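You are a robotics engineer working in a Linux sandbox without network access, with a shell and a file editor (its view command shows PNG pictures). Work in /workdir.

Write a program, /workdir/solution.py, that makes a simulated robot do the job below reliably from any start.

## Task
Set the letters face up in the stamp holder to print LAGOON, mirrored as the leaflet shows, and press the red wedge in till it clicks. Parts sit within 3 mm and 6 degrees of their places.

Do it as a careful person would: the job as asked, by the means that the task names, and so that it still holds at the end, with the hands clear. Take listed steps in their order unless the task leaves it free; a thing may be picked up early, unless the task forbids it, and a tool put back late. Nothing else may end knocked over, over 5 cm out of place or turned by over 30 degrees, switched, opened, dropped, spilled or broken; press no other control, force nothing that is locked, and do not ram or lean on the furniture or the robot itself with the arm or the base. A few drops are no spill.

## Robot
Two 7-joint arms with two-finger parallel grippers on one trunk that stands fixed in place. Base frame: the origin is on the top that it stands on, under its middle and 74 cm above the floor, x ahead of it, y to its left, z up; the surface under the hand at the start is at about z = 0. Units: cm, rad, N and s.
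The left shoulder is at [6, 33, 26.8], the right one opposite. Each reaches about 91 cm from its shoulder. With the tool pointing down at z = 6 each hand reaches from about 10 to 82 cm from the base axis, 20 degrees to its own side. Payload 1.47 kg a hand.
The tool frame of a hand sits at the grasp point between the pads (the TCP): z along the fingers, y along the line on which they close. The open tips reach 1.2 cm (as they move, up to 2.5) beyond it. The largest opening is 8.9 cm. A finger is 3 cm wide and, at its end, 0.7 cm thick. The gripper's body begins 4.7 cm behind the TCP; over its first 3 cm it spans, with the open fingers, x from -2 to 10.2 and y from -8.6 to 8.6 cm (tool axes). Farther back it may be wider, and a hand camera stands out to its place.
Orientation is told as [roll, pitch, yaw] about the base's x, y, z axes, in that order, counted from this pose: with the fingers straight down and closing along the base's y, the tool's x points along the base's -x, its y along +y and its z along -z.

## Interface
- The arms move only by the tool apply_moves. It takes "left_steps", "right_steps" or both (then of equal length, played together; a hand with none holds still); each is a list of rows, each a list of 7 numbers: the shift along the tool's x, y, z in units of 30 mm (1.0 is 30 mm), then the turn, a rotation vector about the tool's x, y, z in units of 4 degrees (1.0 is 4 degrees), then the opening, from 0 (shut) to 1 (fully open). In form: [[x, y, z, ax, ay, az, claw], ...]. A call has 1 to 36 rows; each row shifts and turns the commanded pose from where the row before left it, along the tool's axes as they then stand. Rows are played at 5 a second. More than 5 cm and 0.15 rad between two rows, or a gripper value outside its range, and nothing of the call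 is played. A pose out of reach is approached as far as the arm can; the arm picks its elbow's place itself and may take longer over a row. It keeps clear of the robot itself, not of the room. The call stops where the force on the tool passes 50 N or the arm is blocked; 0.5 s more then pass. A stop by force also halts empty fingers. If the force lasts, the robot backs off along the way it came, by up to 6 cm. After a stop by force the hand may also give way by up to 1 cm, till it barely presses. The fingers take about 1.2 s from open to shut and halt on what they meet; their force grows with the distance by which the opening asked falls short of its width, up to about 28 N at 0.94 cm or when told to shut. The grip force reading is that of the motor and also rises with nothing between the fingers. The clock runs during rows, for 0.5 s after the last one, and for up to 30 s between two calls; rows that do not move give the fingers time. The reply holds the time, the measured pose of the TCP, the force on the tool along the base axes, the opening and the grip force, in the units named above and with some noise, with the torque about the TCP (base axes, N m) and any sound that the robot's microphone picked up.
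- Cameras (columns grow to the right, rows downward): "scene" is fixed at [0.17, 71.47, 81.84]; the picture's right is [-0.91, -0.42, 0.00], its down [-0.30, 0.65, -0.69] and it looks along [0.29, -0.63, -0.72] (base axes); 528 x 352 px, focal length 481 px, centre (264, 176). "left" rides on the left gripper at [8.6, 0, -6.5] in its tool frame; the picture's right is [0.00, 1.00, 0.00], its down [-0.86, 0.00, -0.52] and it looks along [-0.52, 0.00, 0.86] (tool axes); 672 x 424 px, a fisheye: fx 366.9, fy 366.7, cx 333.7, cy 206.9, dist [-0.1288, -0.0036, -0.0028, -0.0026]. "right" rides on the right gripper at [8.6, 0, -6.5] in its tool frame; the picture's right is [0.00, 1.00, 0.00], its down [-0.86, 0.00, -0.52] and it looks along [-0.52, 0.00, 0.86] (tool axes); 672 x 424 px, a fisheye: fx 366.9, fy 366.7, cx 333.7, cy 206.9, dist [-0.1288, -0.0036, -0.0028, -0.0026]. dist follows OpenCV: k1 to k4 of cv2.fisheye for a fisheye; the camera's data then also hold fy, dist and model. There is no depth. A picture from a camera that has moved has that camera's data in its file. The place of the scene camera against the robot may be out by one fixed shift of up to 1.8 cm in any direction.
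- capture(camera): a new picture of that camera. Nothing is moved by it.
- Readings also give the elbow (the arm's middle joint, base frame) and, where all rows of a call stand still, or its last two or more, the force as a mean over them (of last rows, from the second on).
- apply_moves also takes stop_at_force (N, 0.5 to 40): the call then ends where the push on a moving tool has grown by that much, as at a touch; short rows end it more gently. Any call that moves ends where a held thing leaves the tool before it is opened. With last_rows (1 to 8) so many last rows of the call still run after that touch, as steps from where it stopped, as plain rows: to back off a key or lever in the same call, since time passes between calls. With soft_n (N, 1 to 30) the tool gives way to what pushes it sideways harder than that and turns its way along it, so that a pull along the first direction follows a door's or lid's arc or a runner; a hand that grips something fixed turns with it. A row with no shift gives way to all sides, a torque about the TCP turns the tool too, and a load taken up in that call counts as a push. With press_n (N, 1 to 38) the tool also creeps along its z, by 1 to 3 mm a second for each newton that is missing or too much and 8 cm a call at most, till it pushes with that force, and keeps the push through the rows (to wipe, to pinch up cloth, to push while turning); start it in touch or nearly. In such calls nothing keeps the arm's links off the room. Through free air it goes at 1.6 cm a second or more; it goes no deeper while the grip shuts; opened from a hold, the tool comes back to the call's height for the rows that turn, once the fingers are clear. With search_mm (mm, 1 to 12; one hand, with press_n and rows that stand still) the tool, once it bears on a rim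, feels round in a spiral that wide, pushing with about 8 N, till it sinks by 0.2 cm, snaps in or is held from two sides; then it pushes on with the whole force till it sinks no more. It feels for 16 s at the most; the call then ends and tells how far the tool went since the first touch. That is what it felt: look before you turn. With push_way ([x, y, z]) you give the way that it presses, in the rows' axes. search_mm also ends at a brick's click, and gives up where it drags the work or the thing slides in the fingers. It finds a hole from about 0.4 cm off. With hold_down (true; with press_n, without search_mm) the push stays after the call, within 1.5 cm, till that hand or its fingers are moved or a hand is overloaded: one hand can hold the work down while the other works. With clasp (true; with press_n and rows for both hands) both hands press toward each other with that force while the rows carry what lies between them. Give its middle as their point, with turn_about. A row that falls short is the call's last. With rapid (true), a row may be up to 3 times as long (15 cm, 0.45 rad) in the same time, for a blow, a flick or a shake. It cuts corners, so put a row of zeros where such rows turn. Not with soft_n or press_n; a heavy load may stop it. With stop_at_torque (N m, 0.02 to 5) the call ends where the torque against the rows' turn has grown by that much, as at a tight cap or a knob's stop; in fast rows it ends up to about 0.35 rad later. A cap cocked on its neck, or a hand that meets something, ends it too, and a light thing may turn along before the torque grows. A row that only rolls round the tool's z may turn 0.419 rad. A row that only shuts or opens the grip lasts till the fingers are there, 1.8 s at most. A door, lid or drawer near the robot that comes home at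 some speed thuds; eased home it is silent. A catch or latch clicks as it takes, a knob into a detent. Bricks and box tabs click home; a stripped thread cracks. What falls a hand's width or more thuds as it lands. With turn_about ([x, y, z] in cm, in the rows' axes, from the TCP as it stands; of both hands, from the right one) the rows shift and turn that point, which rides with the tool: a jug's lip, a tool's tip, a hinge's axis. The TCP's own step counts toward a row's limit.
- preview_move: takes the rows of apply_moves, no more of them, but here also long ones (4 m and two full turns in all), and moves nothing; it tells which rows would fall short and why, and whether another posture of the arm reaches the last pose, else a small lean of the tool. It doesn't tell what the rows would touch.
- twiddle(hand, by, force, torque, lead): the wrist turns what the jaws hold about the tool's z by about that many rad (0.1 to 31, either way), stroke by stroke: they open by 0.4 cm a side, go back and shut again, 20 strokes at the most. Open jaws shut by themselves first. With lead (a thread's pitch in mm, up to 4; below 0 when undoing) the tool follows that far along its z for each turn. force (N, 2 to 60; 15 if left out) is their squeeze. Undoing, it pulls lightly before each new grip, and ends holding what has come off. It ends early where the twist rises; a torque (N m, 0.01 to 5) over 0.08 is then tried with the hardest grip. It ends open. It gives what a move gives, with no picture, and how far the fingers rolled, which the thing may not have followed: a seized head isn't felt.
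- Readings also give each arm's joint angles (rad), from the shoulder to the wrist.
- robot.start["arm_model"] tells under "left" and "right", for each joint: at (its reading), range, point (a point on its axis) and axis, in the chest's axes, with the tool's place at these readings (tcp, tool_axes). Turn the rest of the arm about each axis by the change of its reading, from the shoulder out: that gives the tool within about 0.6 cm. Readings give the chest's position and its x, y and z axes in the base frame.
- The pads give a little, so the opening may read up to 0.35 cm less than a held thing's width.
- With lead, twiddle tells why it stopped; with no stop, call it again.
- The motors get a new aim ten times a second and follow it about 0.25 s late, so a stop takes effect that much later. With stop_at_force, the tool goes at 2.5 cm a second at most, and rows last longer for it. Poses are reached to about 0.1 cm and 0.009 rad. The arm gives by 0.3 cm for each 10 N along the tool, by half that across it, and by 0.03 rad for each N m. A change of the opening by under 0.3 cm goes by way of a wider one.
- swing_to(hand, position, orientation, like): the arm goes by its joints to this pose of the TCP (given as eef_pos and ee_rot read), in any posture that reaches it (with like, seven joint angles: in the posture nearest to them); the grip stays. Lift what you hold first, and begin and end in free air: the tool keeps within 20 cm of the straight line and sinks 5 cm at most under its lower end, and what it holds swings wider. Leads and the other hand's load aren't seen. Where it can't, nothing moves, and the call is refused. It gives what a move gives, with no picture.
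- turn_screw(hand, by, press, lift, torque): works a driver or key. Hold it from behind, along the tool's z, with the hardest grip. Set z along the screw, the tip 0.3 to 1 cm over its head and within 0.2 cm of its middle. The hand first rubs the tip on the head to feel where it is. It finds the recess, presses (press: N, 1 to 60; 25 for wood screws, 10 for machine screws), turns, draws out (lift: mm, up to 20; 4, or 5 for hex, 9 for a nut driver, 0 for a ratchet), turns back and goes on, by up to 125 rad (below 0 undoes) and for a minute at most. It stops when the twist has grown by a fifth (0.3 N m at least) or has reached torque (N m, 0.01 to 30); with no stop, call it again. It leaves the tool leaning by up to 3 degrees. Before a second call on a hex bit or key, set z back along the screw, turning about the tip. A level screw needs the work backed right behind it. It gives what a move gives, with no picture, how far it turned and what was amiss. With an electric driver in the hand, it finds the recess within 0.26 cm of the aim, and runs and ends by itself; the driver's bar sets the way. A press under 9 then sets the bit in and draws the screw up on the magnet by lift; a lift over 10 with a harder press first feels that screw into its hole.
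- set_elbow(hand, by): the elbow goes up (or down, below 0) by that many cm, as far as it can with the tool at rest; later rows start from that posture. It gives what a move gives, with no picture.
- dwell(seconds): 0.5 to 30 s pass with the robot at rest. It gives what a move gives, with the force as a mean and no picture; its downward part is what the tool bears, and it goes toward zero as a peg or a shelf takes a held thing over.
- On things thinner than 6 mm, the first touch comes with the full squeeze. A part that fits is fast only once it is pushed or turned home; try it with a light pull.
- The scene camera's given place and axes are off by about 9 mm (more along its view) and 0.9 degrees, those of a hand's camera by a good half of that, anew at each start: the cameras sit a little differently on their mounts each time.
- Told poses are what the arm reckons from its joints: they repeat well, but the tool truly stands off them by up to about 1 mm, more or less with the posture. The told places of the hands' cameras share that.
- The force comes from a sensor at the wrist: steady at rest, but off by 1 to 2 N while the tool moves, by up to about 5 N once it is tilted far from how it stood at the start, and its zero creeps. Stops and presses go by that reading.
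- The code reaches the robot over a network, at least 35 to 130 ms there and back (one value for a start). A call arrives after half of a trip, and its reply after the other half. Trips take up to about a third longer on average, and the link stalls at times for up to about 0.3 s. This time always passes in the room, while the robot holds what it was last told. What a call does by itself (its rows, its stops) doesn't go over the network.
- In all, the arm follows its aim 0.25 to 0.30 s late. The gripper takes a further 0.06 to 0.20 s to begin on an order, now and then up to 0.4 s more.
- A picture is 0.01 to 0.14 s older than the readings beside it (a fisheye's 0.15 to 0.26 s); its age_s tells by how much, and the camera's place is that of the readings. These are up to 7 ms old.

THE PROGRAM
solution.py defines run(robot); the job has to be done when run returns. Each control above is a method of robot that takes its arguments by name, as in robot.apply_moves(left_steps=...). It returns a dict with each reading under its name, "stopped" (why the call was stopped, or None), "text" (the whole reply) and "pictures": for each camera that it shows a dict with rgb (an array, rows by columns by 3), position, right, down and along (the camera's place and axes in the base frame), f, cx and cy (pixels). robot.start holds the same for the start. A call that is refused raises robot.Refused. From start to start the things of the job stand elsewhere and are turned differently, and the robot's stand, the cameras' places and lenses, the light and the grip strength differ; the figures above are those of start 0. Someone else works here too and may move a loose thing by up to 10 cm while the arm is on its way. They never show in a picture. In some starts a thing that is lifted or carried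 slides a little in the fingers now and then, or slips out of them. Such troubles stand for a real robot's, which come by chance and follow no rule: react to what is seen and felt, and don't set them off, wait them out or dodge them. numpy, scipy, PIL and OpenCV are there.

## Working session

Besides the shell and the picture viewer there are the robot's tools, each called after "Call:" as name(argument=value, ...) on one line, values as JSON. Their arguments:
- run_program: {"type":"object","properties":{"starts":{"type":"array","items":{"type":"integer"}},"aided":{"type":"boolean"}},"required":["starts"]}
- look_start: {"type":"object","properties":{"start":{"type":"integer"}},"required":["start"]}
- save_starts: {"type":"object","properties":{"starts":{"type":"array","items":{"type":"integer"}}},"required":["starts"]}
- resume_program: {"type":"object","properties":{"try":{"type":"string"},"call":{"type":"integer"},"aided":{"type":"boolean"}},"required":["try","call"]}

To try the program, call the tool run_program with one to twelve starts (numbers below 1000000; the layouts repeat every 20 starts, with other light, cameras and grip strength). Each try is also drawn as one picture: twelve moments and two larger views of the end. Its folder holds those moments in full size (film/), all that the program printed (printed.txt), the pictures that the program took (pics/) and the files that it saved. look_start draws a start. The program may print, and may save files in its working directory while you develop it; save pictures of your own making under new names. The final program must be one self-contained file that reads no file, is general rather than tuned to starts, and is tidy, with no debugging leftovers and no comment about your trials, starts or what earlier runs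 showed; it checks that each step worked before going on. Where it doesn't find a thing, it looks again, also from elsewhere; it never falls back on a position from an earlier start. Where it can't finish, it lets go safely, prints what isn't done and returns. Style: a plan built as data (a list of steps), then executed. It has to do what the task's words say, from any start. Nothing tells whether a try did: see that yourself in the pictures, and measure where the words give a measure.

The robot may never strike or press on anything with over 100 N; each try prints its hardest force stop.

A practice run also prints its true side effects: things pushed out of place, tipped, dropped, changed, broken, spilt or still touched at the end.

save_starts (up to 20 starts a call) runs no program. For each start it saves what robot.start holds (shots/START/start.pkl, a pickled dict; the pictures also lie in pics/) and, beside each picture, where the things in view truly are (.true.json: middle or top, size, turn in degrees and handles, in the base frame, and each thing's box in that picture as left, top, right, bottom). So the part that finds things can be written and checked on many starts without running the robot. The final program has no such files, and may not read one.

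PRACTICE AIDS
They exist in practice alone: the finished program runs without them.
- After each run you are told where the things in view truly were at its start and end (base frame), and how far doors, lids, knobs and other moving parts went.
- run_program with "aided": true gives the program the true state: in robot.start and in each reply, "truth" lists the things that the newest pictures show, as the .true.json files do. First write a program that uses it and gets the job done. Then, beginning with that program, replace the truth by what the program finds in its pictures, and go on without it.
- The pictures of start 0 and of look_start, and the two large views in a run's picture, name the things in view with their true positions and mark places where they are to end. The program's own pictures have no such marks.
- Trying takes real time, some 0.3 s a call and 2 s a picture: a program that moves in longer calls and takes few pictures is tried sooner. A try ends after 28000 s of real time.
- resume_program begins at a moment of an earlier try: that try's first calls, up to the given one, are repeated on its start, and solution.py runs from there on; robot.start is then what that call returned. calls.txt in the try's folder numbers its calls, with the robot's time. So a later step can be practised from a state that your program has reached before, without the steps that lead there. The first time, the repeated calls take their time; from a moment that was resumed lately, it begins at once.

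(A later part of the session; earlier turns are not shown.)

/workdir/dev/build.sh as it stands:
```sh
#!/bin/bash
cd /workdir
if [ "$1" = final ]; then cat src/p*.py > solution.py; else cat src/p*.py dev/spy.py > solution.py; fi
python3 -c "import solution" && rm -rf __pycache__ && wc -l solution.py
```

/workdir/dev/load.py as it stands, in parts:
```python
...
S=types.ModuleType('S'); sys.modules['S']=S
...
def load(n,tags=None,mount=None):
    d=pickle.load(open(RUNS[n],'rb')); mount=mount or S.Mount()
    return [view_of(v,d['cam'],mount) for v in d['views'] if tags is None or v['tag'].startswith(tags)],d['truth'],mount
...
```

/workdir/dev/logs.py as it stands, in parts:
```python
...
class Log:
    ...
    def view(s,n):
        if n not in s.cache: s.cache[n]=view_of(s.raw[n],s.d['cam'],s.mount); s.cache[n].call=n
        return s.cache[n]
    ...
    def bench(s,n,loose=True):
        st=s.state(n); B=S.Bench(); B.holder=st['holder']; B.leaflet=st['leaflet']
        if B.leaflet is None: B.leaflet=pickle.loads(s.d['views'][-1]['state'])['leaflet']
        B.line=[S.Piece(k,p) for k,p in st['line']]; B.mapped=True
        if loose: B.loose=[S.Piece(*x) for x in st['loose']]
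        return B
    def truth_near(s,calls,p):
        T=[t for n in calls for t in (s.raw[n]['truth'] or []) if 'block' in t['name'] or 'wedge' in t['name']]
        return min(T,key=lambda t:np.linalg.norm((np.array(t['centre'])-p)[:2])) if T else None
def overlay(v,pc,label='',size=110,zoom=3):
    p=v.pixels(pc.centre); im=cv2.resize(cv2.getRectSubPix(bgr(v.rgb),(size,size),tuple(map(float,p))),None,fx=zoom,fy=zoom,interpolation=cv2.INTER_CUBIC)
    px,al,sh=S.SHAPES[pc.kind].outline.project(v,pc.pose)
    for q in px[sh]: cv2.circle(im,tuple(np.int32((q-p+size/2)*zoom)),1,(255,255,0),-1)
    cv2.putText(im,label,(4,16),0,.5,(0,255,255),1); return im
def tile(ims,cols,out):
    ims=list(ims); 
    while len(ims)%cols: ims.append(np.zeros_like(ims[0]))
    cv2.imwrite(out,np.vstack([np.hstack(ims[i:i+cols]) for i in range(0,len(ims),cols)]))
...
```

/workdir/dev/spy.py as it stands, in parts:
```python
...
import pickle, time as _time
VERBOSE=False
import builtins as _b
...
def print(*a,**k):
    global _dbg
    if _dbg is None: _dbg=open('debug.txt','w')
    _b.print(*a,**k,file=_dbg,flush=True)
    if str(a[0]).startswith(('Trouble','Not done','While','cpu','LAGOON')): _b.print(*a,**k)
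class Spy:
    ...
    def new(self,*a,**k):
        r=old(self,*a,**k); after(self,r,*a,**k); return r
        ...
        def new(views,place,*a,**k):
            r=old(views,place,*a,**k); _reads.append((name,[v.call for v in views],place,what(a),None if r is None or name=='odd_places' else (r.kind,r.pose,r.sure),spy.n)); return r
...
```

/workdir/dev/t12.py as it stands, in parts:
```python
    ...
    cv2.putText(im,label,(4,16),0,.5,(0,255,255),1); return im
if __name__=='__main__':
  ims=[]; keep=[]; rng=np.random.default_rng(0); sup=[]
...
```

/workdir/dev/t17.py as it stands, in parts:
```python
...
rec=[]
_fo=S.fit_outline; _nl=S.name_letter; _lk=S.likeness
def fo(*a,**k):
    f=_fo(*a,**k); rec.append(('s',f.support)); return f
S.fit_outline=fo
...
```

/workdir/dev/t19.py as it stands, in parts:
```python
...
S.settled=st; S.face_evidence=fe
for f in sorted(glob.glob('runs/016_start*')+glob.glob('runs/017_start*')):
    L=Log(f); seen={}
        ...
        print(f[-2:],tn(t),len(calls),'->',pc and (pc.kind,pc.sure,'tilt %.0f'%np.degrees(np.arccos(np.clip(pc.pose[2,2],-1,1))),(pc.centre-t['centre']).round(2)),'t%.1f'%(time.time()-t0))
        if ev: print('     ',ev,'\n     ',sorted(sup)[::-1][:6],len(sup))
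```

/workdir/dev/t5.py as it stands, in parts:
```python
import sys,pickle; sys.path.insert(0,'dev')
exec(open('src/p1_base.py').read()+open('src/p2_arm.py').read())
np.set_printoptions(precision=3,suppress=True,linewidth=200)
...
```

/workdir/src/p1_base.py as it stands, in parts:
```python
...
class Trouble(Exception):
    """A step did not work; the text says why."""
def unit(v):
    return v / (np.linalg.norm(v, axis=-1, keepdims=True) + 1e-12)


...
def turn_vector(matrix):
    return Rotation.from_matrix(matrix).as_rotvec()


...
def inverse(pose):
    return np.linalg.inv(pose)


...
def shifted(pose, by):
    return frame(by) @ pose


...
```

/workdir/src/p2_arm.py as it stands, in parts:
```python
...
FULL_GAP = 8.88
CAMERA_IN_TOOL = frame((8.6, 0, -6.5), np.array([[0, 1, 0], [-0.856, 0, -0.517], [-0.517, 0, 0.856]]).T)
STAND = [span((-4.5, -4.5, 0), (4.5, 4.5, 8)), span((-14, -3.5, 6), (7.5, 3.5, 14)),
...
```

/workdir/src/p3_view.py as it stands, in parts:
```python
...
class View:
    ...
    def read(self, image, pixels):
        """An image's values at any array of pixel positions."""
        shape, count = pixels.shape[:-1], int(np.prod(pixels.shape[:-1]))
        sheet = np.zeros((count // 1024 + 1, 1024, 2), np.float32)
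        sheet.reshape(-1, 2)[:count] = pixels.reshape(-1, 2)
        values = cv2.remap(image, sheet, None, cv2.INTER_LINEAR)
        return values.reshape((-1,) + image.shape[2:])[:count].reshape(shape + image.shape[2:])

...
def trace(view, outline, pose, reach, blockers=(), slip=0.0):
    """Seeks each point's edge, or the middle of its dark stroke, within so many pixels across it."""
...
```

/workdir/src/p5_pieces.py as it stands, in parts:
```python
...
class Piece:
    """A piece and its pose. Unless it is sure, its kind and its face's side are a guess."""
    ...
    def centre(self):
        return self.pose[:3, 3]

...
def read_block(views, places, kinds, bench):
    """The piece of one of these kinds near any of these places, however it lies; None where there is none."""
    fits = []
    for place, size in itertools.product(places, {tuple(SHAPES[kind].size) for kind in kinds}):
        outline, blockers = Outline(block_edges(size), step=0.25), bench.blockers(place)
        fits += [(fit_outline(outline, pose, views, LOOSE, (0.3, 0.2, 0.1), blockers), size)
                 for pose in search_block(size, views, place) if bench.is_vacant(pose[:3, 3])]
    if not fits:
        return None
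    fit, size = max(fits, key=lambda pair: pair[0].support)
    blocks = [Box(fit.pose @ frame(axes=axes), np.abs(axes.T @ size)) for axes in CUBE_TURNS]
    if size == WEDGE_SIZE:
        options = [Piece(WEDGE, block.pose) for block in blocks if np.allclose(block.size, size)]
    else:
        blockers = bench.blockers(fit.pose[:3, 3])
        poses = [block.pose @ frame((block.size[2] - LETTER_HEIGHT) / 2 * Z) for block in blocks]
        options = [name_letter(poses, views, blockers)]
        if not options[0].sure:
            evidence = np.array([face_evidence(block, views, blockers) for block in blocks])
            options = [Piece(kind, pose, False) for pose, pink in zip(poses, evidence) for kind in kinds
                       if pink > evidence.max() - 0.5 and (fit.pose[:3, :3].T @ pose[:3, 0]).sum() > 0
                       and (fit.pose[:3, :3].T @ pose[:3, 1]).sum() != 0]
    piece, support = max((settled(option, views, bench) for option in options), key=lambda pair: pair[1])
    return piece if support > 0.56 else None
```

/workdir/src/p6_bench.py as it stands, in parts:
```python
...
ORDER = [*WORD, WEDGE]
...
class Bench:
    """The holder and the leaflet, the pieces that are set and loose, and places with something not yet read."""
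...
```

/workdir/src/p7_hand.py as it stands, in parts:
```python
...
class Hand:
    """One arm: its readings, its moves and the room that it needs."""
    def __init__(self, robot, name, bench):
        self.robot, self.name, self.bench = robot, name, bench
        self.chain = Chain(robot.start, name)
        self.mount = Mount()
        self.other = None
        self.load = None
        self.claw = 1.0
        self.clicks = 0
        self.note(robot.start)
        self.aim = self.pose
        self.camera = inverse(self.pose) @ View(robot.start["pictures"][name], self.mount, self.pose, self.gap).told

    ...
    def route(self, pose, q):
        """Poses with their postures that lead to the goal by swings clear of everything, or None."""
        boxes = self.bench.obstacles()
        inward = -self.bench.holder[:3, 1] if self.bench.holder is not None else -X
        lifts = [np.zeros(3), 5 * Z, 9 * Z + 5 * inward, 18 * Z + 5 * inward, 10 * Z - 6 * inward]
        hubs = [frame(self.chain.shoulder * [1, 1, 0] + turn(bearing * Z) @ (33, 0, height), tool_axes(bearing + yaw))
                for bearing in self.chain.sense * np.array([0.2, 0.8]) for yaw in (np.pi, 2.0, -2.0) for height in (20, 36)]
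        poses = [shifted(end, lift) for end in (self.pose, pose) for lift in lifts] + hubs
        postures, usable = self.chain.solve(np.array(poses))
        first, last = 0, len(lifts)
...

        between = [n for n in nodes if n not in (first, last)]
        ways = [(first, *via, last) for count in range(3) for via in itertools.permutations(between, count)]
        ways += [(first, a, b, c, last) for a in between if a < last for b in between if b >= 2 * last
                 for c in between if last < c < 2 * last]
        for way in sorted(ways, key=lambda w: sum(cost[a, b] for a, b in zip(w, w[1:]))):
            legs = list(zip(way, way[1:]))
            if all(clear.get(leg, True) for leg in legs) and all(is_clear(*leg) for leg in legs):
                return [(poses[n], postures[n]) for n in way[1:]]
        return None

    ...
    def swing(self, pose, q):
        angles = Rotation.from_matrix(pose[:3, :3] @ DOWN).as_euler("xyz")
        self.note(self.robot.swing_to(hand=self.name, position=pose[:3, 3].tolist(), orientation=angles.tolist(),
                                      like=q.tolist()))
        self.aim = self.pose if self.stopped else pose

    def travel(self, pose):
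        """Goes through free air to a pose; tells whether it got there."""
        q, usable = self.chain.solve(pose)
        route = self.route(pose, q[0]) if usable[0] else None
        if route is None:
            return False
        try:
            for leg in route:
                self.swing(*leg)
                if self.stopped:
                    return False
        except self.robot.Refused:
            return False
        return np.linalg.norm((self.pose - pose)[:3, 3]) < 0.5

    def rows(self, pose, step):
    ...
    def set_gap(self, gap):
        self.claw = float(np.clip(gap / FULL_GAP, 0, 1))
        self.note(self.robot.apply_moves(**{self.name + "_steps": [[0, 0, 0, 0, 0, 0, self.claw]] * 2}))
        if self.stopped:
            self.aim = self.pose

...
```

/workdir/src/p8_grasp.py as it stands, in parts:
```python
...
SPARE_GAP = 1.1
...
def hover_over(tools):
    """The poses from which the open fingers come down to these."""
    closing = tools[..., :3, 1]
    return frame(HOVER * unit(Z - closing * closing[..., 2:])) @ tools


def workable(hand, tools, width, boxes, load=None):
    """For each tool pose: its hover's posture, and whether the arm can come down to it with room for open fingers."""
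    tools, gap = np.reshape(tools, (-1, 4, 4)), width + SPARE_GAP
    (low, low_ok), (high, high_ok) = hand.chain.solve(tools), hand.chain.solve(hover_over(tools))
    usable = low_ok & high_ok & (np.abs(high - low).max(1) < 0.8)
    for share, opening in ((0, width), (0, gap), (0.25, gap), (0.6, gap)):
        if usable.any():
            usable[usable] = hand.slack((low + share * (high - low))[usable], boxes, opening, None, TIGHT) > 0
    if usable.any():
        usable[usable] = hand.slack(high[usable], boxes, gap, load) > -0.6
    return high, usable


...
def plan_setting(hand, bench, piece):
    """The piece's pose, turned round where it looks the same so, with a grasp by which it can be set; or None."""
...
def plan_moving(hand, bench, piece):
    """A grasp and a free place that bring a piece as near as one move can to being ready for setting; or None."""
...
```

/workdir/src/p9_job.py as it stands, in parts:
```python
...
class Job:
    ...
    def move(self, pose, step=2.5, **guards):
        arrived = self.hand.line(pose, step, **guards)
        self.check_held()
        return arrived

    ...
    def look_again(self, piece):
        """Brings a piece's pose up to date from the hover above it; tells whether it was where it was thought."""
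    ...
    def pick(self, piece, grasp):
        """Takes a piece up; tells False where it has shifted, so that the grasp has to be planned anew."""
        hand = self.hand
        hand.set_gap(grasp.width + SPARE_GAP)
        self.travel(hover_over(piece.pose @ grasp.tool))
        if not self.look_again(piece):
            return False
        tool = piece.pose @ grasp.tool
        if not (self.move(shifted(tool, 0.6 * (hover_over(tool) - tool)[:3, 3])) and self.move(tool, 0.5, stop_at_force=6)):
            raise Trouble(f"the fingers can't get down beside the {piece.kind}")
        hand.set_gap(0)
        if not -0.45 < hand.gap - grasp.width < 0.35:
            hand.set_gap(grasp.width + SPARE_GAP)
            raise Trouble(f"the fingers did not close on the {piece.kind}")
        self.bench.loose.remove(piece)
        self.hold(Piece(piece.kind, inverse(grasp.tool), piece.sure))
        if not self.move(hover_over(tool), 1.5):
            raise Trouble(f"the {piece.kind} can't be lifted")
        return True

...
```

```bash
cd /workdir && cat > dev/t20.py <<'EOF'
from logs import *
from S import *
L=Log('runs/017_start19')
name,calls,place,kinds,res,n=[r for r in L.reads if r[0]=='read_block'][0]
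print(calls,place,kinds)
_lk=S.likeness; sc=[]
def lk(k,p,*a):
    r=_lk(k,p,*a); sc.append((round(r,2),k)); return r
S.likeness=lk
V=[L.view(c) for c in calls]; t=L.truth_near(calls,place[0]); print(t)
for pl in (place[0],np.r_[t['centre'][:2],1.9]):
    sc.clear(); pc=S.read_block(V,[pl],kinds,L.bench(calls[-1])); print(pc.kind,pc.sure,sorted(sc)[::-1][:3],pc.pose[:3,2])
tile([overlay(v,pc,'',100,3) for v in V],5,'m.png')
for n,v in L.raw.items():
    d=np.array(t['centre'])-v['told'][:3,3]; print(n,np.linalg.norm(d).round(1),(unit(d)@v['told'][:3,2]).round(2),end=' | ')
EOF
python3 dev/t20.py
```

```text
[41, 44, 47, 50, 54] [array([ 46.967, -12.844,   1.9  ])] ['A', 'G', 'L', 'N', 'O']
{'name': 'letter o block', 'centre': [46.6, -12.6, 1.4], 'size': [2.6, 2.8, 2.5], 'yaw': -102.0, 'tilt': 90, 'foot_top_z': [0.0, 2.8]}
O False [(0.62, 'O'), (0.62, 'O'), (0.58, 'C')] [ 0.976 -0.218 -0.   ]
O True [(0.68, 'O'), (0.68, 'O'), (0.62, 'O')] [ 0.976 -0.218 -0.   ]
5 52.7 0.97 | 8 29.4 0.91 | 11 26.9 0.84 | 14 26.6 0.83 | 17 27.2 0.82 | 20 20.8 0.71 | 23 38.8 0.72 | 26 44.0 0.64 | 29 35.7 0.77 | 32 28.8 0.96 | 35 39.9 0.69 | 38 45.3 0.6 | 41 16.6 1.0 | 44 19.2 1.0 | 47 16.0 0.95 | 50 16.5 0.96 | 54 16.7 0.96 | 57 38.1 0.45 | 60 46.6 0.85 | 63 34.1 0.2 | 66 27.5 -0.24 | 69 42.0 0.62 | 
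```

View /workdir/m.png

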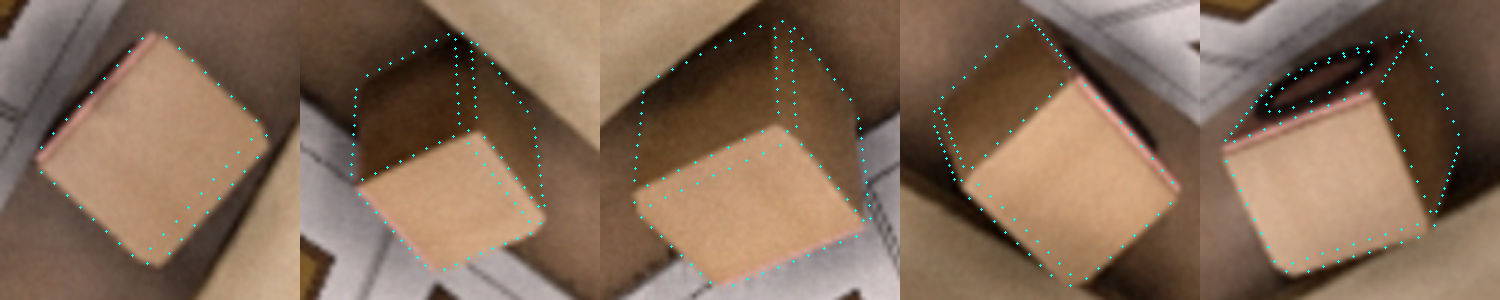

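```bash
cd /workdir && python3 - <<'EOF'
p='src/p5_pieces.py'; s=open(p).read()
s=s.replace('''            options = [Piece(kind, pose, False) for pose, pink in zip(poses, evidence) for kind in kinds
                       if pink > evidence.max() - 0.5 and (fit.pose[:3, :3].T @ pose[:3, 0]).sum() > 0
                       and (fit.pose[:3, :3].T @ pose[:3, 1]).sum() != 0]
''','''            options = [Piece(kind, pose, False) for pose, pink in zip(poses, evidence) for kind in kinds
                       if pink > evidence.max() - 0.5]
''')
open(p,'w').write(s)
s=open('dev/t19.py').read()
s=s.replace("for f in sorted","_nl=S.name_letter\nS.name_letter=lambda a,b,c:_nl(a,b,c,2)\nfor f in sorted")
s=s.replace("if ev: print('     ',ev,'\\n     ',sorted(sup)[::-1][:6],len(sup))","best={}\n        for x in sorted(sup): best[x[2]]=x[:2]\n        print('     ',sorted(ev.items(),key=lambda e:-e[1])[:3],best)")
open('dev/t19.py','w').write(s)
EOF
python3 dev/t19.py
```

```text
t0 g blo tilt90 5 -> ('G', False, 'tilt 90', array([0.08, 0.17, 0.  ])) t3.9
      [((-1, 0, 0), 0.7), ((0, 0, -1), 0.0), ((0, 1, 0), -1.06)] {(-1, 0, 0): (0.72, 'G')}
t1 o blo tilt90 5 -> ('O', False, 'tilt 90', array([0.24, 0.16, 0.  ])) t3.6
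      [((-1, 0, 0), 0.62), ((0, 0, -1), 0.0), ((0, -1, 0), -1.16)] {(-1, 0, 0): (0.71, 'O')}
t3 o blo tilt71 5 -> ('O', False, 'tilt 68', array([-0.25,  0.12,  0.16])) t3.8
      [((1, 0, 0), 0.21), ((0, 0, -1), -0.11), ((-1, 0, 0), -1.25)] {(0, 0, -1): (0.57, 'O'), (1, 0, 0): (0.69, 'O')}
t5 l blo tilt90 5 -> ('L', False, 'tilt 90', array([-0.08, -0.02,  0.  ])) t4.4
      [((-1, 0, 0), 0.38), ((0, 0, -1), 0.0), ((0, -1, 0), -1.11)] {(0, 0, -1): (0.41, 'A'), (-1, 0, 0): (0.73, 'L')}
t6 a blo tilt90 5 -> ('A', False, 'tilt 90', array([ 0.2 ,  0.11, -0.04])) t3.6
      [((0, -1, 0), 0.65), ((0, 0, -1), -0.11), ((1, 0, 0), -1.13)] {(0, -1, 0): (0.73, 'A')}
t6 o blo tilt32 5 -> ('O', False, 'tilt 32', array([ 0.17, -0.03,  0.  ])) t3.2
      [((-1, 0, 1), 0.68), ((-1, 0, -1), 0.33), ((0, -1, 0), -0.27)] {(0, 0, 1): (0.5, 'O'), (-1, 0, 1): (0.84, 'O')}
t7 g blo tilt90 5 -> ('G', False, 'tilt 90', array([-0.01, -0.3 ,  0.  ])) t4.5
      [((0, 1, 0), 0.21), ((0, 0, -1), 0.0), ((-1, 0, 0), -1.16)] {(0, 0, -1): (0.35, 'A'), (0, 1, 0): (0.73, 'G')}
t8 o blo tilt90 5 -> ('O', False, 'tilt 90', array([-0.19, -0.1 ,  0.  ])) t4.9
      [((1, 0, 0), 0.31), ((0, 0, -1), 0.0), ((0, 1, 0), -1.27)] {(0, 0, -1): (0.45, 'N'), (1, 0, 0): (0.71, 'O')}
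t8 g blo tilt90 5 -> ('G', False, 'tilt 90', array([-0.07, -0.03,  0.  ])) t5.0
      [((-1, 0, 0), 0.34), ((0, 0, -1), 0.0), ((0, -1, 0), -1.13)] {(-1, 0, 0): (0.71, 'G'), (0, 0, -1): (0.42, 'A')}
t9 o blo tilt90 5 -> ('O', False, 'tilt 90', array([-0.04, -0.12,  0.  ])) t3.8
      [((0, -1, 0), 0.72), ((0, 0, -1), 0.0), ((-1, 0, 0), -1.01)] {(0, -1, 0): (0.76, 'O')}
11 o blo tilt90 5 -> ('O', False, 'tilt 90', array([-0.15,  0.02, -0.  ])) t3.7
      [((0, -1, 0), 0.97), ((0, 0, -1), 0.0), ((1, 0, 0), -0.96)] {(0, -1, 0): (0.77, 'O')}
11 n blo tilt90 5 -> ('N', False, 'tilt 90', array([-0.22, -0.03, -0.  ])) t3.4
      [((0, -1, 0), 0.55), ((0, 0, -1), 0.0), ((-1, 0, 0), -1.17)] {(0, -1, 0): (0.74, 'N')}
14 a blo tilt90 5 -> ('A', False, 'tilt 90', array([-0.02, -0.12, -0.05])) t4.4
      [((0, -1, 0), 0.4), ((0, 0, -1), 0.0), ((-1, 0, 0), -1.19)] {(0, 0, -1): (0.55, 'G'), (0, -1, 0): (0.74, 'A')}
18 n blo tilt90 5 -> ('N', False, 'tilt 90', array([-0.09, -0.  ,  0.  ])) t4.4
      [((-1, 0, 0), 0.27), ((0, 0, -1), 0.0), ((0, -1, 0), -1.2)] {(0, 0, -1): (0.49, 'G'), (-1, 0, 0): (0.73, 'N')}
19 o blo tilt90 5 -> ('O', False, 'tilt 90', array([ 0.12, -0.08,  0.  ])) t4.3
      [((1, 0, 0), 0.36), ((0, 0, -1), 0.0), ((0, 1, 0), -1.29)] {(0, 0, -1): (0.49, 'A'), (1, 0, 0): (0.74, 'O')}
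26 a blo tilt90 5 -> ('A', False, 'tilt 90', array([-0.04, -0.01, -0.05])) t3.4
      [((0, -1, 0), 0.56), ((0, 0, -1), 0.0), ((1, 0, 0), -1.11)] {(0, -1, 0): (0.74, 'A')}
28 o blo tilt90 5 -> ('O', False, 'tilt 90', array([ 0.04, -0.04,  0.  ])) t4.2
      [((1, 0, 0), 0.2), ((0, 0, -1), 0.0), ((0, -1, 0), -1.25)] {(0, 0, -1): (0.43, 'O'), (1, 0, 0): (0.72, 'O')}
28 g blo tilt90 5 -> ('G', False, 'tilt 90', array([ 0.19, -0.01,  0.  ])) t4.3
      [((-1, 0, 0), 0.34), ((0, 0, -1), 0.0), ((0, -1, 0), -1.16)] {(-1, 0, 0): (0.71, 'G'), (0, 0, -1): (0.41, 'A')}
```

```bash
cd /workdir && python3 - <<'EOF'
p='src/p7_hand.py'; s=open(p).read()
s=s.replace('''        self.clicks = 0
''','''        self.clicks = 0
        self.barred = []
''')
s=s.replace('''        route = self.route(pose, q[0]) if usable[0] else None
        if route is None:
            return False
        try:
            for leg in route:
                self.swing(*leg)
                if self.stopped:
                    return False
        except self.robot.Refused:
            return False
        return np.linalg.norm((self.pose - pose)[:3, 3]) < 0.5
''','''        self.stopped = ""
        try:
            for leg in self.route(pose, q[0]) if usable[0] else ():
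                self.swing(*leg)
                if self.stopped:
                    return False
        except self.robot.Refused:
            pass
        arrived = self.is_at(pose)
        if not arrived:
            self.barred.append(pose)
        return arrived

    def is_at(self, pose):
        off = inverse(pose) @ self.pose
        return np.linalg.norm(off[:3, 3]) < 0.5 and np.linalg.norm(turn_vector(off[:3, :3])) < 0.1

    def may_try(self, poses):
        """For each pose, whether it differs enough from all those that the arm has failed to get to."""
        fresh = np.ones(len(poses), bool)
        for pose in self.barred:
            off = inverse(pose) @ poses
            fresh &= (np.linalg.norm(off[:, :3, 3], axis=1) > 1.5) | (np.trace(off[:, :3, :3], 0, 1, 2) < 2.98)
        return fresh
''')
s=s.replace('''                return [(poses[n], postures[n]) for n in way[1:]]
        return None''','''                return [(poses[n], postures[n]) for n in way[1:]]
        return []''')
s=s.replace('''by swings clear of everything, or None."""''','''by swings clear of everything; none if there is no way."""''')
open(p,'w').write(s)
p='src/p8_grasp.py'; s=open(p).read()
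s=s.replace('''    usable = low_ok & high_ok & (np.abs(high - low).max(1) < 0.8)
''','''    usable = low_ok & high_ok & (np.abs(high - low).max(1) < 0.8) & hand.may_try(hover_over(tools))
''')
open(p,'w').write(s)
p='src/p9_job.py'; s=open(p).read()
s=s.replace('''        """Takes a piece up; tells False where it has shifted, so that the grasp has to be planned anew."""
        hand = self.hand
        hand.set_gap(grasp.width + SPARE_GAP)
        self.travel(hover_over(piece.pose @ grasp.tool))
        if not self.look_again(piece):
            return False
        tool = piece.pose @ grasp.tool
        if not (self.move(shifted(tool, 0.6 * (hover_over(tool) - tool)[:3, 3])) and self.move(tool, 0.5, stop_at_force=6)):
            raise Trouble(f"the fingers can't get down beside the {piece.kind}")
''','''        """Takes a piece up; tells False where the grasp has to be planned anew."""
        hand = self.hand
        hand.set_gap(grasp.width + SPARE_GAP)
        if not (hand.travel(hover_over(piece.pose @ grasp.tool)) and self.look_again(piece)):
            return False
        tool = piece.pose @ grasp.tool
        if not (self.move(shifted(tool, 0.6 * (hover_over(tool) - tool)[:3, 3])) and self.move(tool, 0.5, stop_at_force=6)):
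            hand.barred += [hover_over(tool)] * hand.fell_short
            if hand.fell_short and self.move(hover_over(tool)):
                return False
            raise Trouble(f"the fingers can't get down beside the {piece.kind}")
''')
open(p,'w').write(s)
p='src/p2_arm.py'; s=open(p).read()
s=''.join(l for l in s.splitlines(True) if not l.startswith('CAMERA_IN_TOOL'))
open(p,'w').write(s)
EOF
cat > dev/t15.py <<'EOF'
from logs import *
from S import *
import glob
class Rob:
    def __init__(s,n): s.start=pickle.load(open('/workdir/shots/%d/start.pkl'%(n%20),'rb'))
def setup(n):
    f=glob.glob('runs/01[67]_start%d'%n)[0]; b=pickle.load(open(f+'/bench.pkl','rb'))
    B=Bench(); B.holder=b['holder']; B.leaflet=b['leaflet']; B.mapped=True; r=Rob(n)
    R=Hand(r,'right',B); L=Hand(r,'left',B); R.other=L; L.other=R; L.q=b['lq']
    B.loose=[Piece(*x) for x in b['loose']]
    return B,R
def desc(T): return 'lean %.0f roll %.0f'%(np.degrees(np.arctan2(T[2,0],-T[2,2])),np.degrees(np.arcsin(T[2,1])))
if __name__=='__main__':
  for n in (map(int,sys.argv[1:]) if sys.argv[1:] else [*range(20),28]):
    B,R=setup(n)
    for kind in ORDER:
        pc=next((p for p in B.loose if p.kind==kind),None)
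        if pc is None: print(n,kind,'MISSING'); continue
        pc.sure=True
        for k in range(4):
            t0=time.time()
            if plan_setting(R,B,pc): break
            m=plan_moving(R,B,pc)
            if m is None: print(n,pc.kind,pc.centre,'NO PLAN'); break
            g,pose=m; new=Piece(pc.kind,pose)
            print(n,pc.kind,pc.centre.round(1),'tips',pc.tips_to_go,desc(pc.pose@g.tool),'hold %.1f w %.1f'%(g.hold,g.width),'->',new.centre.round(1),new.tips_to_go,desc(pose@g.tool),'t%.1f'%(time.time()-t0))
            B.loose[B.loose.index(pc)]=new; pc=new
        B.loose.remove(pc)
EOF
python3 dev/t15.py
```

```text
0 L [38.5 -9.   2.4] tips 0 lean 0 roll -0 hold 2.8 w 1.8 -> [36.7 -7.9  2.4] 0 lean -0 roll 0 t0.9
0 G [10.5 21.4  1.2] tips 1 lean -15 roll -0 hold 2.6 w 2.4 -> [26.8 12.1  2.4] 1 lean -15 roll 0 t0.8
0 G [26.8 12.1  2.4] tips 1 lean -30 roll 0 hold 2.3 w 2.8 -> [16.8  6.2  2.4] 0 lean 60 roll 0 t0.2
1 A [ 21.3 -20.9   2.4] tips 0 lean 15 roll 0 hold 2.7 w 2.1 -> [ 23.9 -11.8   2.4] 0 lean 15 roll 0 t0.8
1 O [15.8 22.8  1.4] tips 1 lean 0 roll 0 hold 2.6 w 2.4 -> [22.   4.2  2.6] 1 lean -0 roll 0 t0.7
1 O [22.   4.2  2.6] tips 1 lean -30 roll 0 hold 2.4 w 2.6 -> [22.   8.2  2.4] 0 lean 60 roll 0 t0.2
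2 O [ 44.6 -15.6   2.4] tips 0 lean -0 roll -0 hold 2.8 w 2.6 -> [ 41.9 -24.9   2.4] 0 lean -0 roll 0 t0.8
2 wedge [ 23.6 -24.4   2.3] tips 0 lean 15 roll -0 hold 2.8 w 1.4 -> [ 38.  -35.    2.3] 0 lean 15 roll 0 t0.7
3 O [ 46.6 -15.    1.7] tips 1 lean -3 roll -0 hold 2.7 w 2.6 -> [39.6 -9.9  2.6] 1 lean 15 roll 0 t0.8
3 O [39.6 -9.9  2.6] tips 1 lean -30 roll 0 hold 2.4 w 2.6 -> [ 41.6 -11.9   2.4] 0 lean 60 roll 0 t0.3
3 N [ 19.6 -26.4   2.4] tips 0 lean 30 roll -0 hold 2.6 w 2.8 -> [29.6 -7.9  2.4] 0 lean 30 roll 0 t0.8
4 O [ 41.7 -30.7   1.2] tips 0 lean -0 roll 0 hold 1.5 w 2.8 -> [ 36.9 -19.    2.4] 0 lean -0 roll 0 t0.5
5 L [20.7 16.8  0.9] tips 1 lean -30 roll -0 hold 1.1 w 2.8 -> [36.5  8.   2.4] 0 lean 60 roll 0 t0.2
5 A [ 51.6 -39.2   1.2] tips 0 lean 0 roll 0 hold 2.6 w 2.1 -> [ 42.8 -25.9   2.4] 0 lean -0 roll 0 t0.6
6 A [ 32.5 -45.6   1.1] tips 1 lean -30 roll -0 hold 2.0 w 2.8 -> [ 42.  -39.9   2.4] 0 lean 60 roll 0 t0.2
6 G [ 22.8 -19.    2.4] tips 0 lean -0 roll 0 hold 2.8 w 2.4 -> [ 37.9 -26.    2.4] 0 lean -0 roll 0 t0.8
6 O [32.2 -5.8  3.9] tips 1 lean 2 roll 1 hold 1.1 w 2.8 -> [39.9  0.   2.5] 1 lean 45 roll 0 t1.3
6 O [39.9  0.   2.5] tips 1 lean 60 roll 0 hold 2.5 w 2.8 -> [41.9 -3.9  2.4] 0 lean -30 roll 0 t0.3
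7 G [37.1 22.   1.4] tips 1 lean -0 roll -0 hold 2.6 w 2.4 -> [26.8 11.8  2.6] 1 lean 0 roll 0 t0.7
7 G [26.8 11.8  2.6] tips 1 lean 60 roll 0 hold 2.2 w 2.4 -> [36.8  7.8  2.4] 0 lean -30 roll 0 t0.3
7 O [ 48.3 -22.9   2.4] tips 0 lean 0 roll 0 hold 2.8 w 2.6 -> [ 46.8 -16.2   2.4] 0 lean -0 roll 0 t0.8
7 wedge [ 52.3 -16.9   0.7] tips 1 lean 45 roll 0 hold 0.5 w 2.8 -> [ 44.8 -16.2   1.9] 1 lean 45 roll 0 t2.7
7 wedge [ 44.8 -16.2   1.9] tips 1 lean -30 roll 0 hold 0.5 w 2.8 -> [ 46.8 -14.2   2.3] 0 lean 60 roll 0 t0.2
8 G [15.1 12.2  1.4] tips 1 lean -0 roll -0 hold 2.8 w 2.4 -> [23.7 -2.   2.6] 1 lean 0 roll 0 t0.7
8 G [23.7 -2.   2.6] tips 1 lean -30 roll 0 hold 2.4 w 2.4 -> [21.7 -1.9  2.4] 0 lean 60 roll 0 t0.2
8 O [46.5 -5.1  1.4] tips 1 lean -0 roll -0 hold 2.1 w 2.6 -> [39.7 -8.1  2.6] 1 lean -0 roll 0 t1.1
8 O [39.7 -8.1  2.6] tips 1 lean -30 roll 0 hold 2.4 w 2.6 -> [41.7 -6.1  2.4] 0 lean 60 roll 0 t0.3
8 wedge [ 38.3 -45.7   1.1] tips 0 lean 0 roll 0 hold 2.6 w 1.4 -> [ 41.5 -34.1   2.3] 0 lean -0 roll 0 t0.6
9 L [22.4 25.9  1.2] tips 0 lean 0 roll -0 hold 2.6 w 1.8 -> [26.7 12.9  2.4] 0 lean -0 roll 0 t0.6
9 A [ 25.3 -27.6   2.4] tips 0 lean 15 roll 0 hold 2.8 w 2.1 -> [ 34.8 -13.    2.4] 0 lean 15 roll 0 t0.8
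9 O [ 34.5 -40.8   1.4] tips 1 lean 60 roll -0 hold 2.2 w 2.6 -> [ 36.9 -35.    2.4] 0 lean -30 roll 0 t0.3
9 O [27.1 -1.   4. ] tips 1 lean -13 roll 1 hold 1.0 w 2.8 -> [24.7  6.9  2.5] 1 lean 30 roll 0 t1.3
9 O [24.7  6.9  2.5] tips 1 lean -30 roll 0 hold 2.0 w 2.8 -> [18.7  2.9  2.4] 0 lean 60 roll 0 t0.2
9 wedge [ 10.6 -21.8   1.4] tips 1 lean -30 roll 0 hold 2.7 w 2.2 -> [18.8 -5.1  2.6] 1 lean -30 roll 0 t0.9
9 wedge [18.8 -5.1  2.6] tips 1 lean 60 roll 0 hold 1.0 w 1.4 -> [24.7  6.9  2.3] 0 lean -30 roll 0 t0.2
11 O [ 18.8 -23.1   2.4] tips 0 lean -15 roll -0 hold 2.5 w 2.8 -> [ 39.6 -30.1   2.4] 0 lean -15 roll 0 t0.8
11 O [ 37.8 -56.9   1.3] tips 1 lean -30 roll 0 hold 2.5 w 2.8 -> [ 39.6 -50.1   2.4] 0 lean 60 roll 0 t0.2
11 N [ 32.8 -56.9   1. ] tips 1 lean 60 roll -0 hold 1.1 w 2.8 -> [ 35.6 -50.1   2.4] 0 lean -30 roll 0 t0.3
11 wedge [ 20.  -17.3   2.3] tips 0 lean 15 roll -0 hold 2.8 w 1.4 -> [ 23.7 -16.    2.3] 0 lean 15 roll 0 t0.7
12 N [ 44.3 -19.2   2.4] tips 0 lean -0 roll 0 hold 2.8 w 2.0 -> [ 41.7 -25.    2.4] 0 lean -0 roll 0 t0.9
13 O [48.3  1.3  2.4] tips 0 lean 0 roll 0 hold 2.8 w 2.6 -> [44.7 -5.   2.4] 0 lean -0 roll 0 t0.8
13 wedge [ 21.8 -26.4   0.7] tips 1 lean -15 roll 0 hold 1.1 w 2.8 -> [ 28.7 -11.    1.9] 1 lean -15 roll 0 t0.7
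13 wedge [ 28.7 -11.    1.9] tips 1 lean -30 roll 0 hold 0.5 w 2.8 -> [ 26.7 -13.    2.3] 0 lean 60 roll 0 t0.2
14 A [ 41.5 -40.2   1.1] tips 1 lean -30 roll 0 hold 2.0 w 2.8 -> [ 34.9 -31.1   2.4] 0 lean 60 roll 0 t0.2
16 A [ 17.4 -31.4   2.4] tips 0 lean -30 roll 0 hold 2.5 w 2.8 -> [ 36.9 -34.9   2.4] 0 lean -30 roll 0 t0.5
17 wedge [10.7  5.6  0.7] tips 1 lean -15 roll 0 hold 1.1 w 2.8 -> [24.5  4.9  1.9] 1 lean -15 roll 0 t0.6
17 wedge [24.5  4.9  1.9] tips 1 lean -30 roll 0 hold 0.5 w 2.8 -> [28.6  0.9  2.3] 0 lean 60 roll 0 t0.2
18 L [21.7  7.6  1.2] tips 0 lean -0 roll -0 hold 2.0 w 1.8 -> [28.6 -9.   2.4] 0 lean -0 roll 0 t0.7
18 G [39.8 25.7  1.2] tips 0 lean 0 roll -0 hold 2.0 w 2.4 -> [34.7  7.   2.4] 0 lean -0 roll 0 t0.5
18 N [ 21.3 -14.2   1. ] tips 1 lean 0 roll 0 hold 2.6 w 2.8 -> [28.6 -3.   2.2] 1 lean -0 roll 0 t0.8
18 N [28.6 -3.   2.2] tips 1 lean -30 roll 0 hold 0.7 w 2.8 -> [26.7  3.   2.4] 0 lean 60 roll 0 t0.2
19 O [44.9  8.   1.2] tips 0 lean -0 roll -0 hold 1.8 w 2.8 -> [42.  -0.1  2.4] 0 lean -0 roll 0 t0.8
19 O [ 46.7 -12.7   1.4] tips 1 lean 0 roll -0 hold 2.1 w 2.6 -> [ 42.  -18.1   2.6] 1 lean -0 roll 0 t0.9
19 O [ 42.  -18.1   2.6] tips 1 lean 60 roll 0 hold 2.1 w 2.6 -> [ 40.  -24.1   2.4] 0 lean -30 roll 0 t0.3
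19 N [ 26.2 -32.4   2.4] tips 0 lean 15 roll -0 hold 2.8 w 2.8 -> [ 37.9 -38.1   2.4] 0 lean 15 roll 0 t0.7
28 G [15.4 12.2  1.4] tips 1 lean -0 roll -0 hold 2.8 w 2.4 -> [21.9 -2.   2.6] 1 lean 0 roll 0 t0.6
28 G [21.9 -2.   2.6] tips 1 lean -30 roll 0 hold 2.4 w 2.4 -> [21.9 -2.   2.4] 0 lean 60 roll 0 t0.2
28 O [46.7 -5.   1.4] tips 1 lean 0 roll 0 hold 2.1 w 2.6 -> [39.9 -8.   2.6] 1 lean -0 roll 0 t1.1
28 O [39.9 -8.   2.6] tips 1 lean -30 roll 0 hold 2.4 w 2.6 -> [41.9 -6.   2.4] 0 lean 60 roll 0 t0.3
28 wedge [ 38.7 -45.7   1.1] tips 0 lean 0 roll -0 hold 3.1 w 1.4 -> [ 40.  -34.    2.3] 0 lean -0 roll 0 t0.5
```

```bash
cd /workdir && sed -i 's/^VERBOSE=False/VERBOSE=True/' dev/spy.py && dev/build.sh
```

```text
1801 solution.py
```

Call:
run_program(starts=[10,14], aided=true)

```text
start 10: the program ran to its end; ended at 772 s after 601 calls; force stops 0; side effects: none; picture: runs/018_start10/film.png
truly, at the start (base frame, cm): letter l block middle [44.9, -16.6, 2.4], turned 124.0 degrees; letter a block middle [38.8, -9.3, 2.4], turned 57.0 degrees; letter g block middle [43.0, 7.7, 2.4], turned -75.0 degrees; letter o block middle [49.1, -50.7, 2.4], turned -15.0 degrees; letter o block middle [26.6, 6.3, 2.4], turned 140.0 degrees; letter n block middle [47.1, -41.2, 2.4], turned -111.0 degrees; red locking wedge middle [46.7, -12.3, 2.3], turned -76.0 degrees; letter e block middle [39.3, 4.0, 2.4], turned -90.0 degrees; stamp holder middle [36.8, -22.0, 2.6], turned -90.0 degrees; stamp project board middle [36.8, -22.0, 1.0], turned -90.0 degrees; letter m block middle [29.3, -4.5, 2.4], turned -90.0 degrees; letter stamp leaflet middle [62.2, -20.3, 13.3], turned -93.0 degrees; letter c block middle [33.8, -47.0, 2.4],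 turned -90.0 degrees
truly, at the end (base frame, cm): letter l block middle [36.9, -28.6, 4.4], turned -90.0 degrees; letter a block middle [41.1, -36.0, 2.4], turned -90.0 degrees; letter g block middle [43.0, 7.7, 2.4], turned -75.0 degrees; letter o block middle [49.1, -50.7, 2.4], turned -15.0 degrees; letter o block middle [26.6, 6.3, 2.4], turned 140.0 degrees; letter n block middle [47.1, -41.2, 2.4], turned -111.0 degrees; red locking wedge middle [46.7, -12.3, 2.3], turned -76.0 degrees; letter c block middle [33.8, -47.0, 2.4], turned -90.0 degrees; stamp holder middle [36.8, -22.0, 2.6], turned -90.0 degrees; stamp project board middle [36.8, -22.0, 1.0], turned -90.0 degrees; letter stamp leaflet middle [62.2, -20.3, 13.3], turned -93.0 degrees
Trouble at 'set the A (piece 2)': the A does not go down into the channel
Trouble at 'set the A (piece 2)': the A does not go down into the channel
While laying a piece down: the A slipped out of the fingers
Trouble at 'set the A (piece 2)': the A does not go down into the channel
Trouble at 'set the A (piece 2)': the A does not go down into the channel
Trouble at 'set the A (piece 2)': the A does not go down into the channel
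Trouble at 'set the A (piece 2)': the A does not go down into the channel
Trouble at 'set the A (piece 2)': the A does not go down into the channel
Not done: find the pieces; set the A (piece 2); set the G (piece 3); set the O (piece 4); set the O (piece 5); set the N (piece 6); proofread the line; set the wedge (piece 7); press the wedge till it clicks; check the stamp and take the hand away
cpu 59 calls 601 time 772

start 14: the program ran to its end; ended at 593 s after 431 calls; force stops 0; side effects: none; picture: runs/018_start14/film.png
truly, at the start (base frame, cm): letter l block middle [16.4, -5.8, 2.4], turned 105.0 degrees; letter a block middle [41.5, -40.1, 1.1], turned 17.0 degrees; letter g block middle [31.2, 5.8, 2.4], turned 45.0 degrees; letter o block middle [31.0, -18.8, 2.4], turned -99.0 degrees; letter o block middle [32.6, -7.4, 2.4], turned -143.0 degrees; letter n block middle [38.9, 1.5, 2.4], turned 177.0 degrees; red locking wedge middle [20.6, -1.5, 2.3], turned -59.0 degrees; letter stamp leaflet middle [52.3, -6.6, 13.3], turned -91.0 degrees; letter e block middle [29.3, 19.0, 2.4], turned -90.0 degrees; stamp holder middle [26.8, -7.0, 2.6], turned -90.0 degrees; letter c block middle [23.8, -32.0, 2.4], turned -90.0 degrees; stamp project board middle [26.8, -7.0, 1.0], turned -90.0 degrees; letter m block middle [19.3, 10.5, 2.4], turned -90.0 degrees
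truly, at the end (base frame, cm): letter l block middle [26.7, -13.6, 4.4], turned -90.0 degrees; letter a block middle [26.8, -11.7, 4.4], turned -90.0 degrees; letter g block middle [26.8, -9.4, 4.4], turned -90.0 degrees; letter o block middle [26.7, -4.4, 4.4], turned -90.0 degrees; letter o block middle [26.7, -7.0, 4.4], turned 90.0 degrees; letter n block middle [26.8, -2.2, 4.4], turned 90.0 degrees; red locking wedge middle [26.7, -0.3, 4.3], turned 90.0 degrees; letter c block middle [23.8, -32.0, 2.4], turned -90.0 degrees
Trouble at 'set the L (piece 1)': the L has slid too far in the fingers to be set
Trouble at 'set the O (piece 4)': the O does not go down into the channel
LAGOON is set and the wedge has clicked.
cpu 39 calls 431 time 593
```

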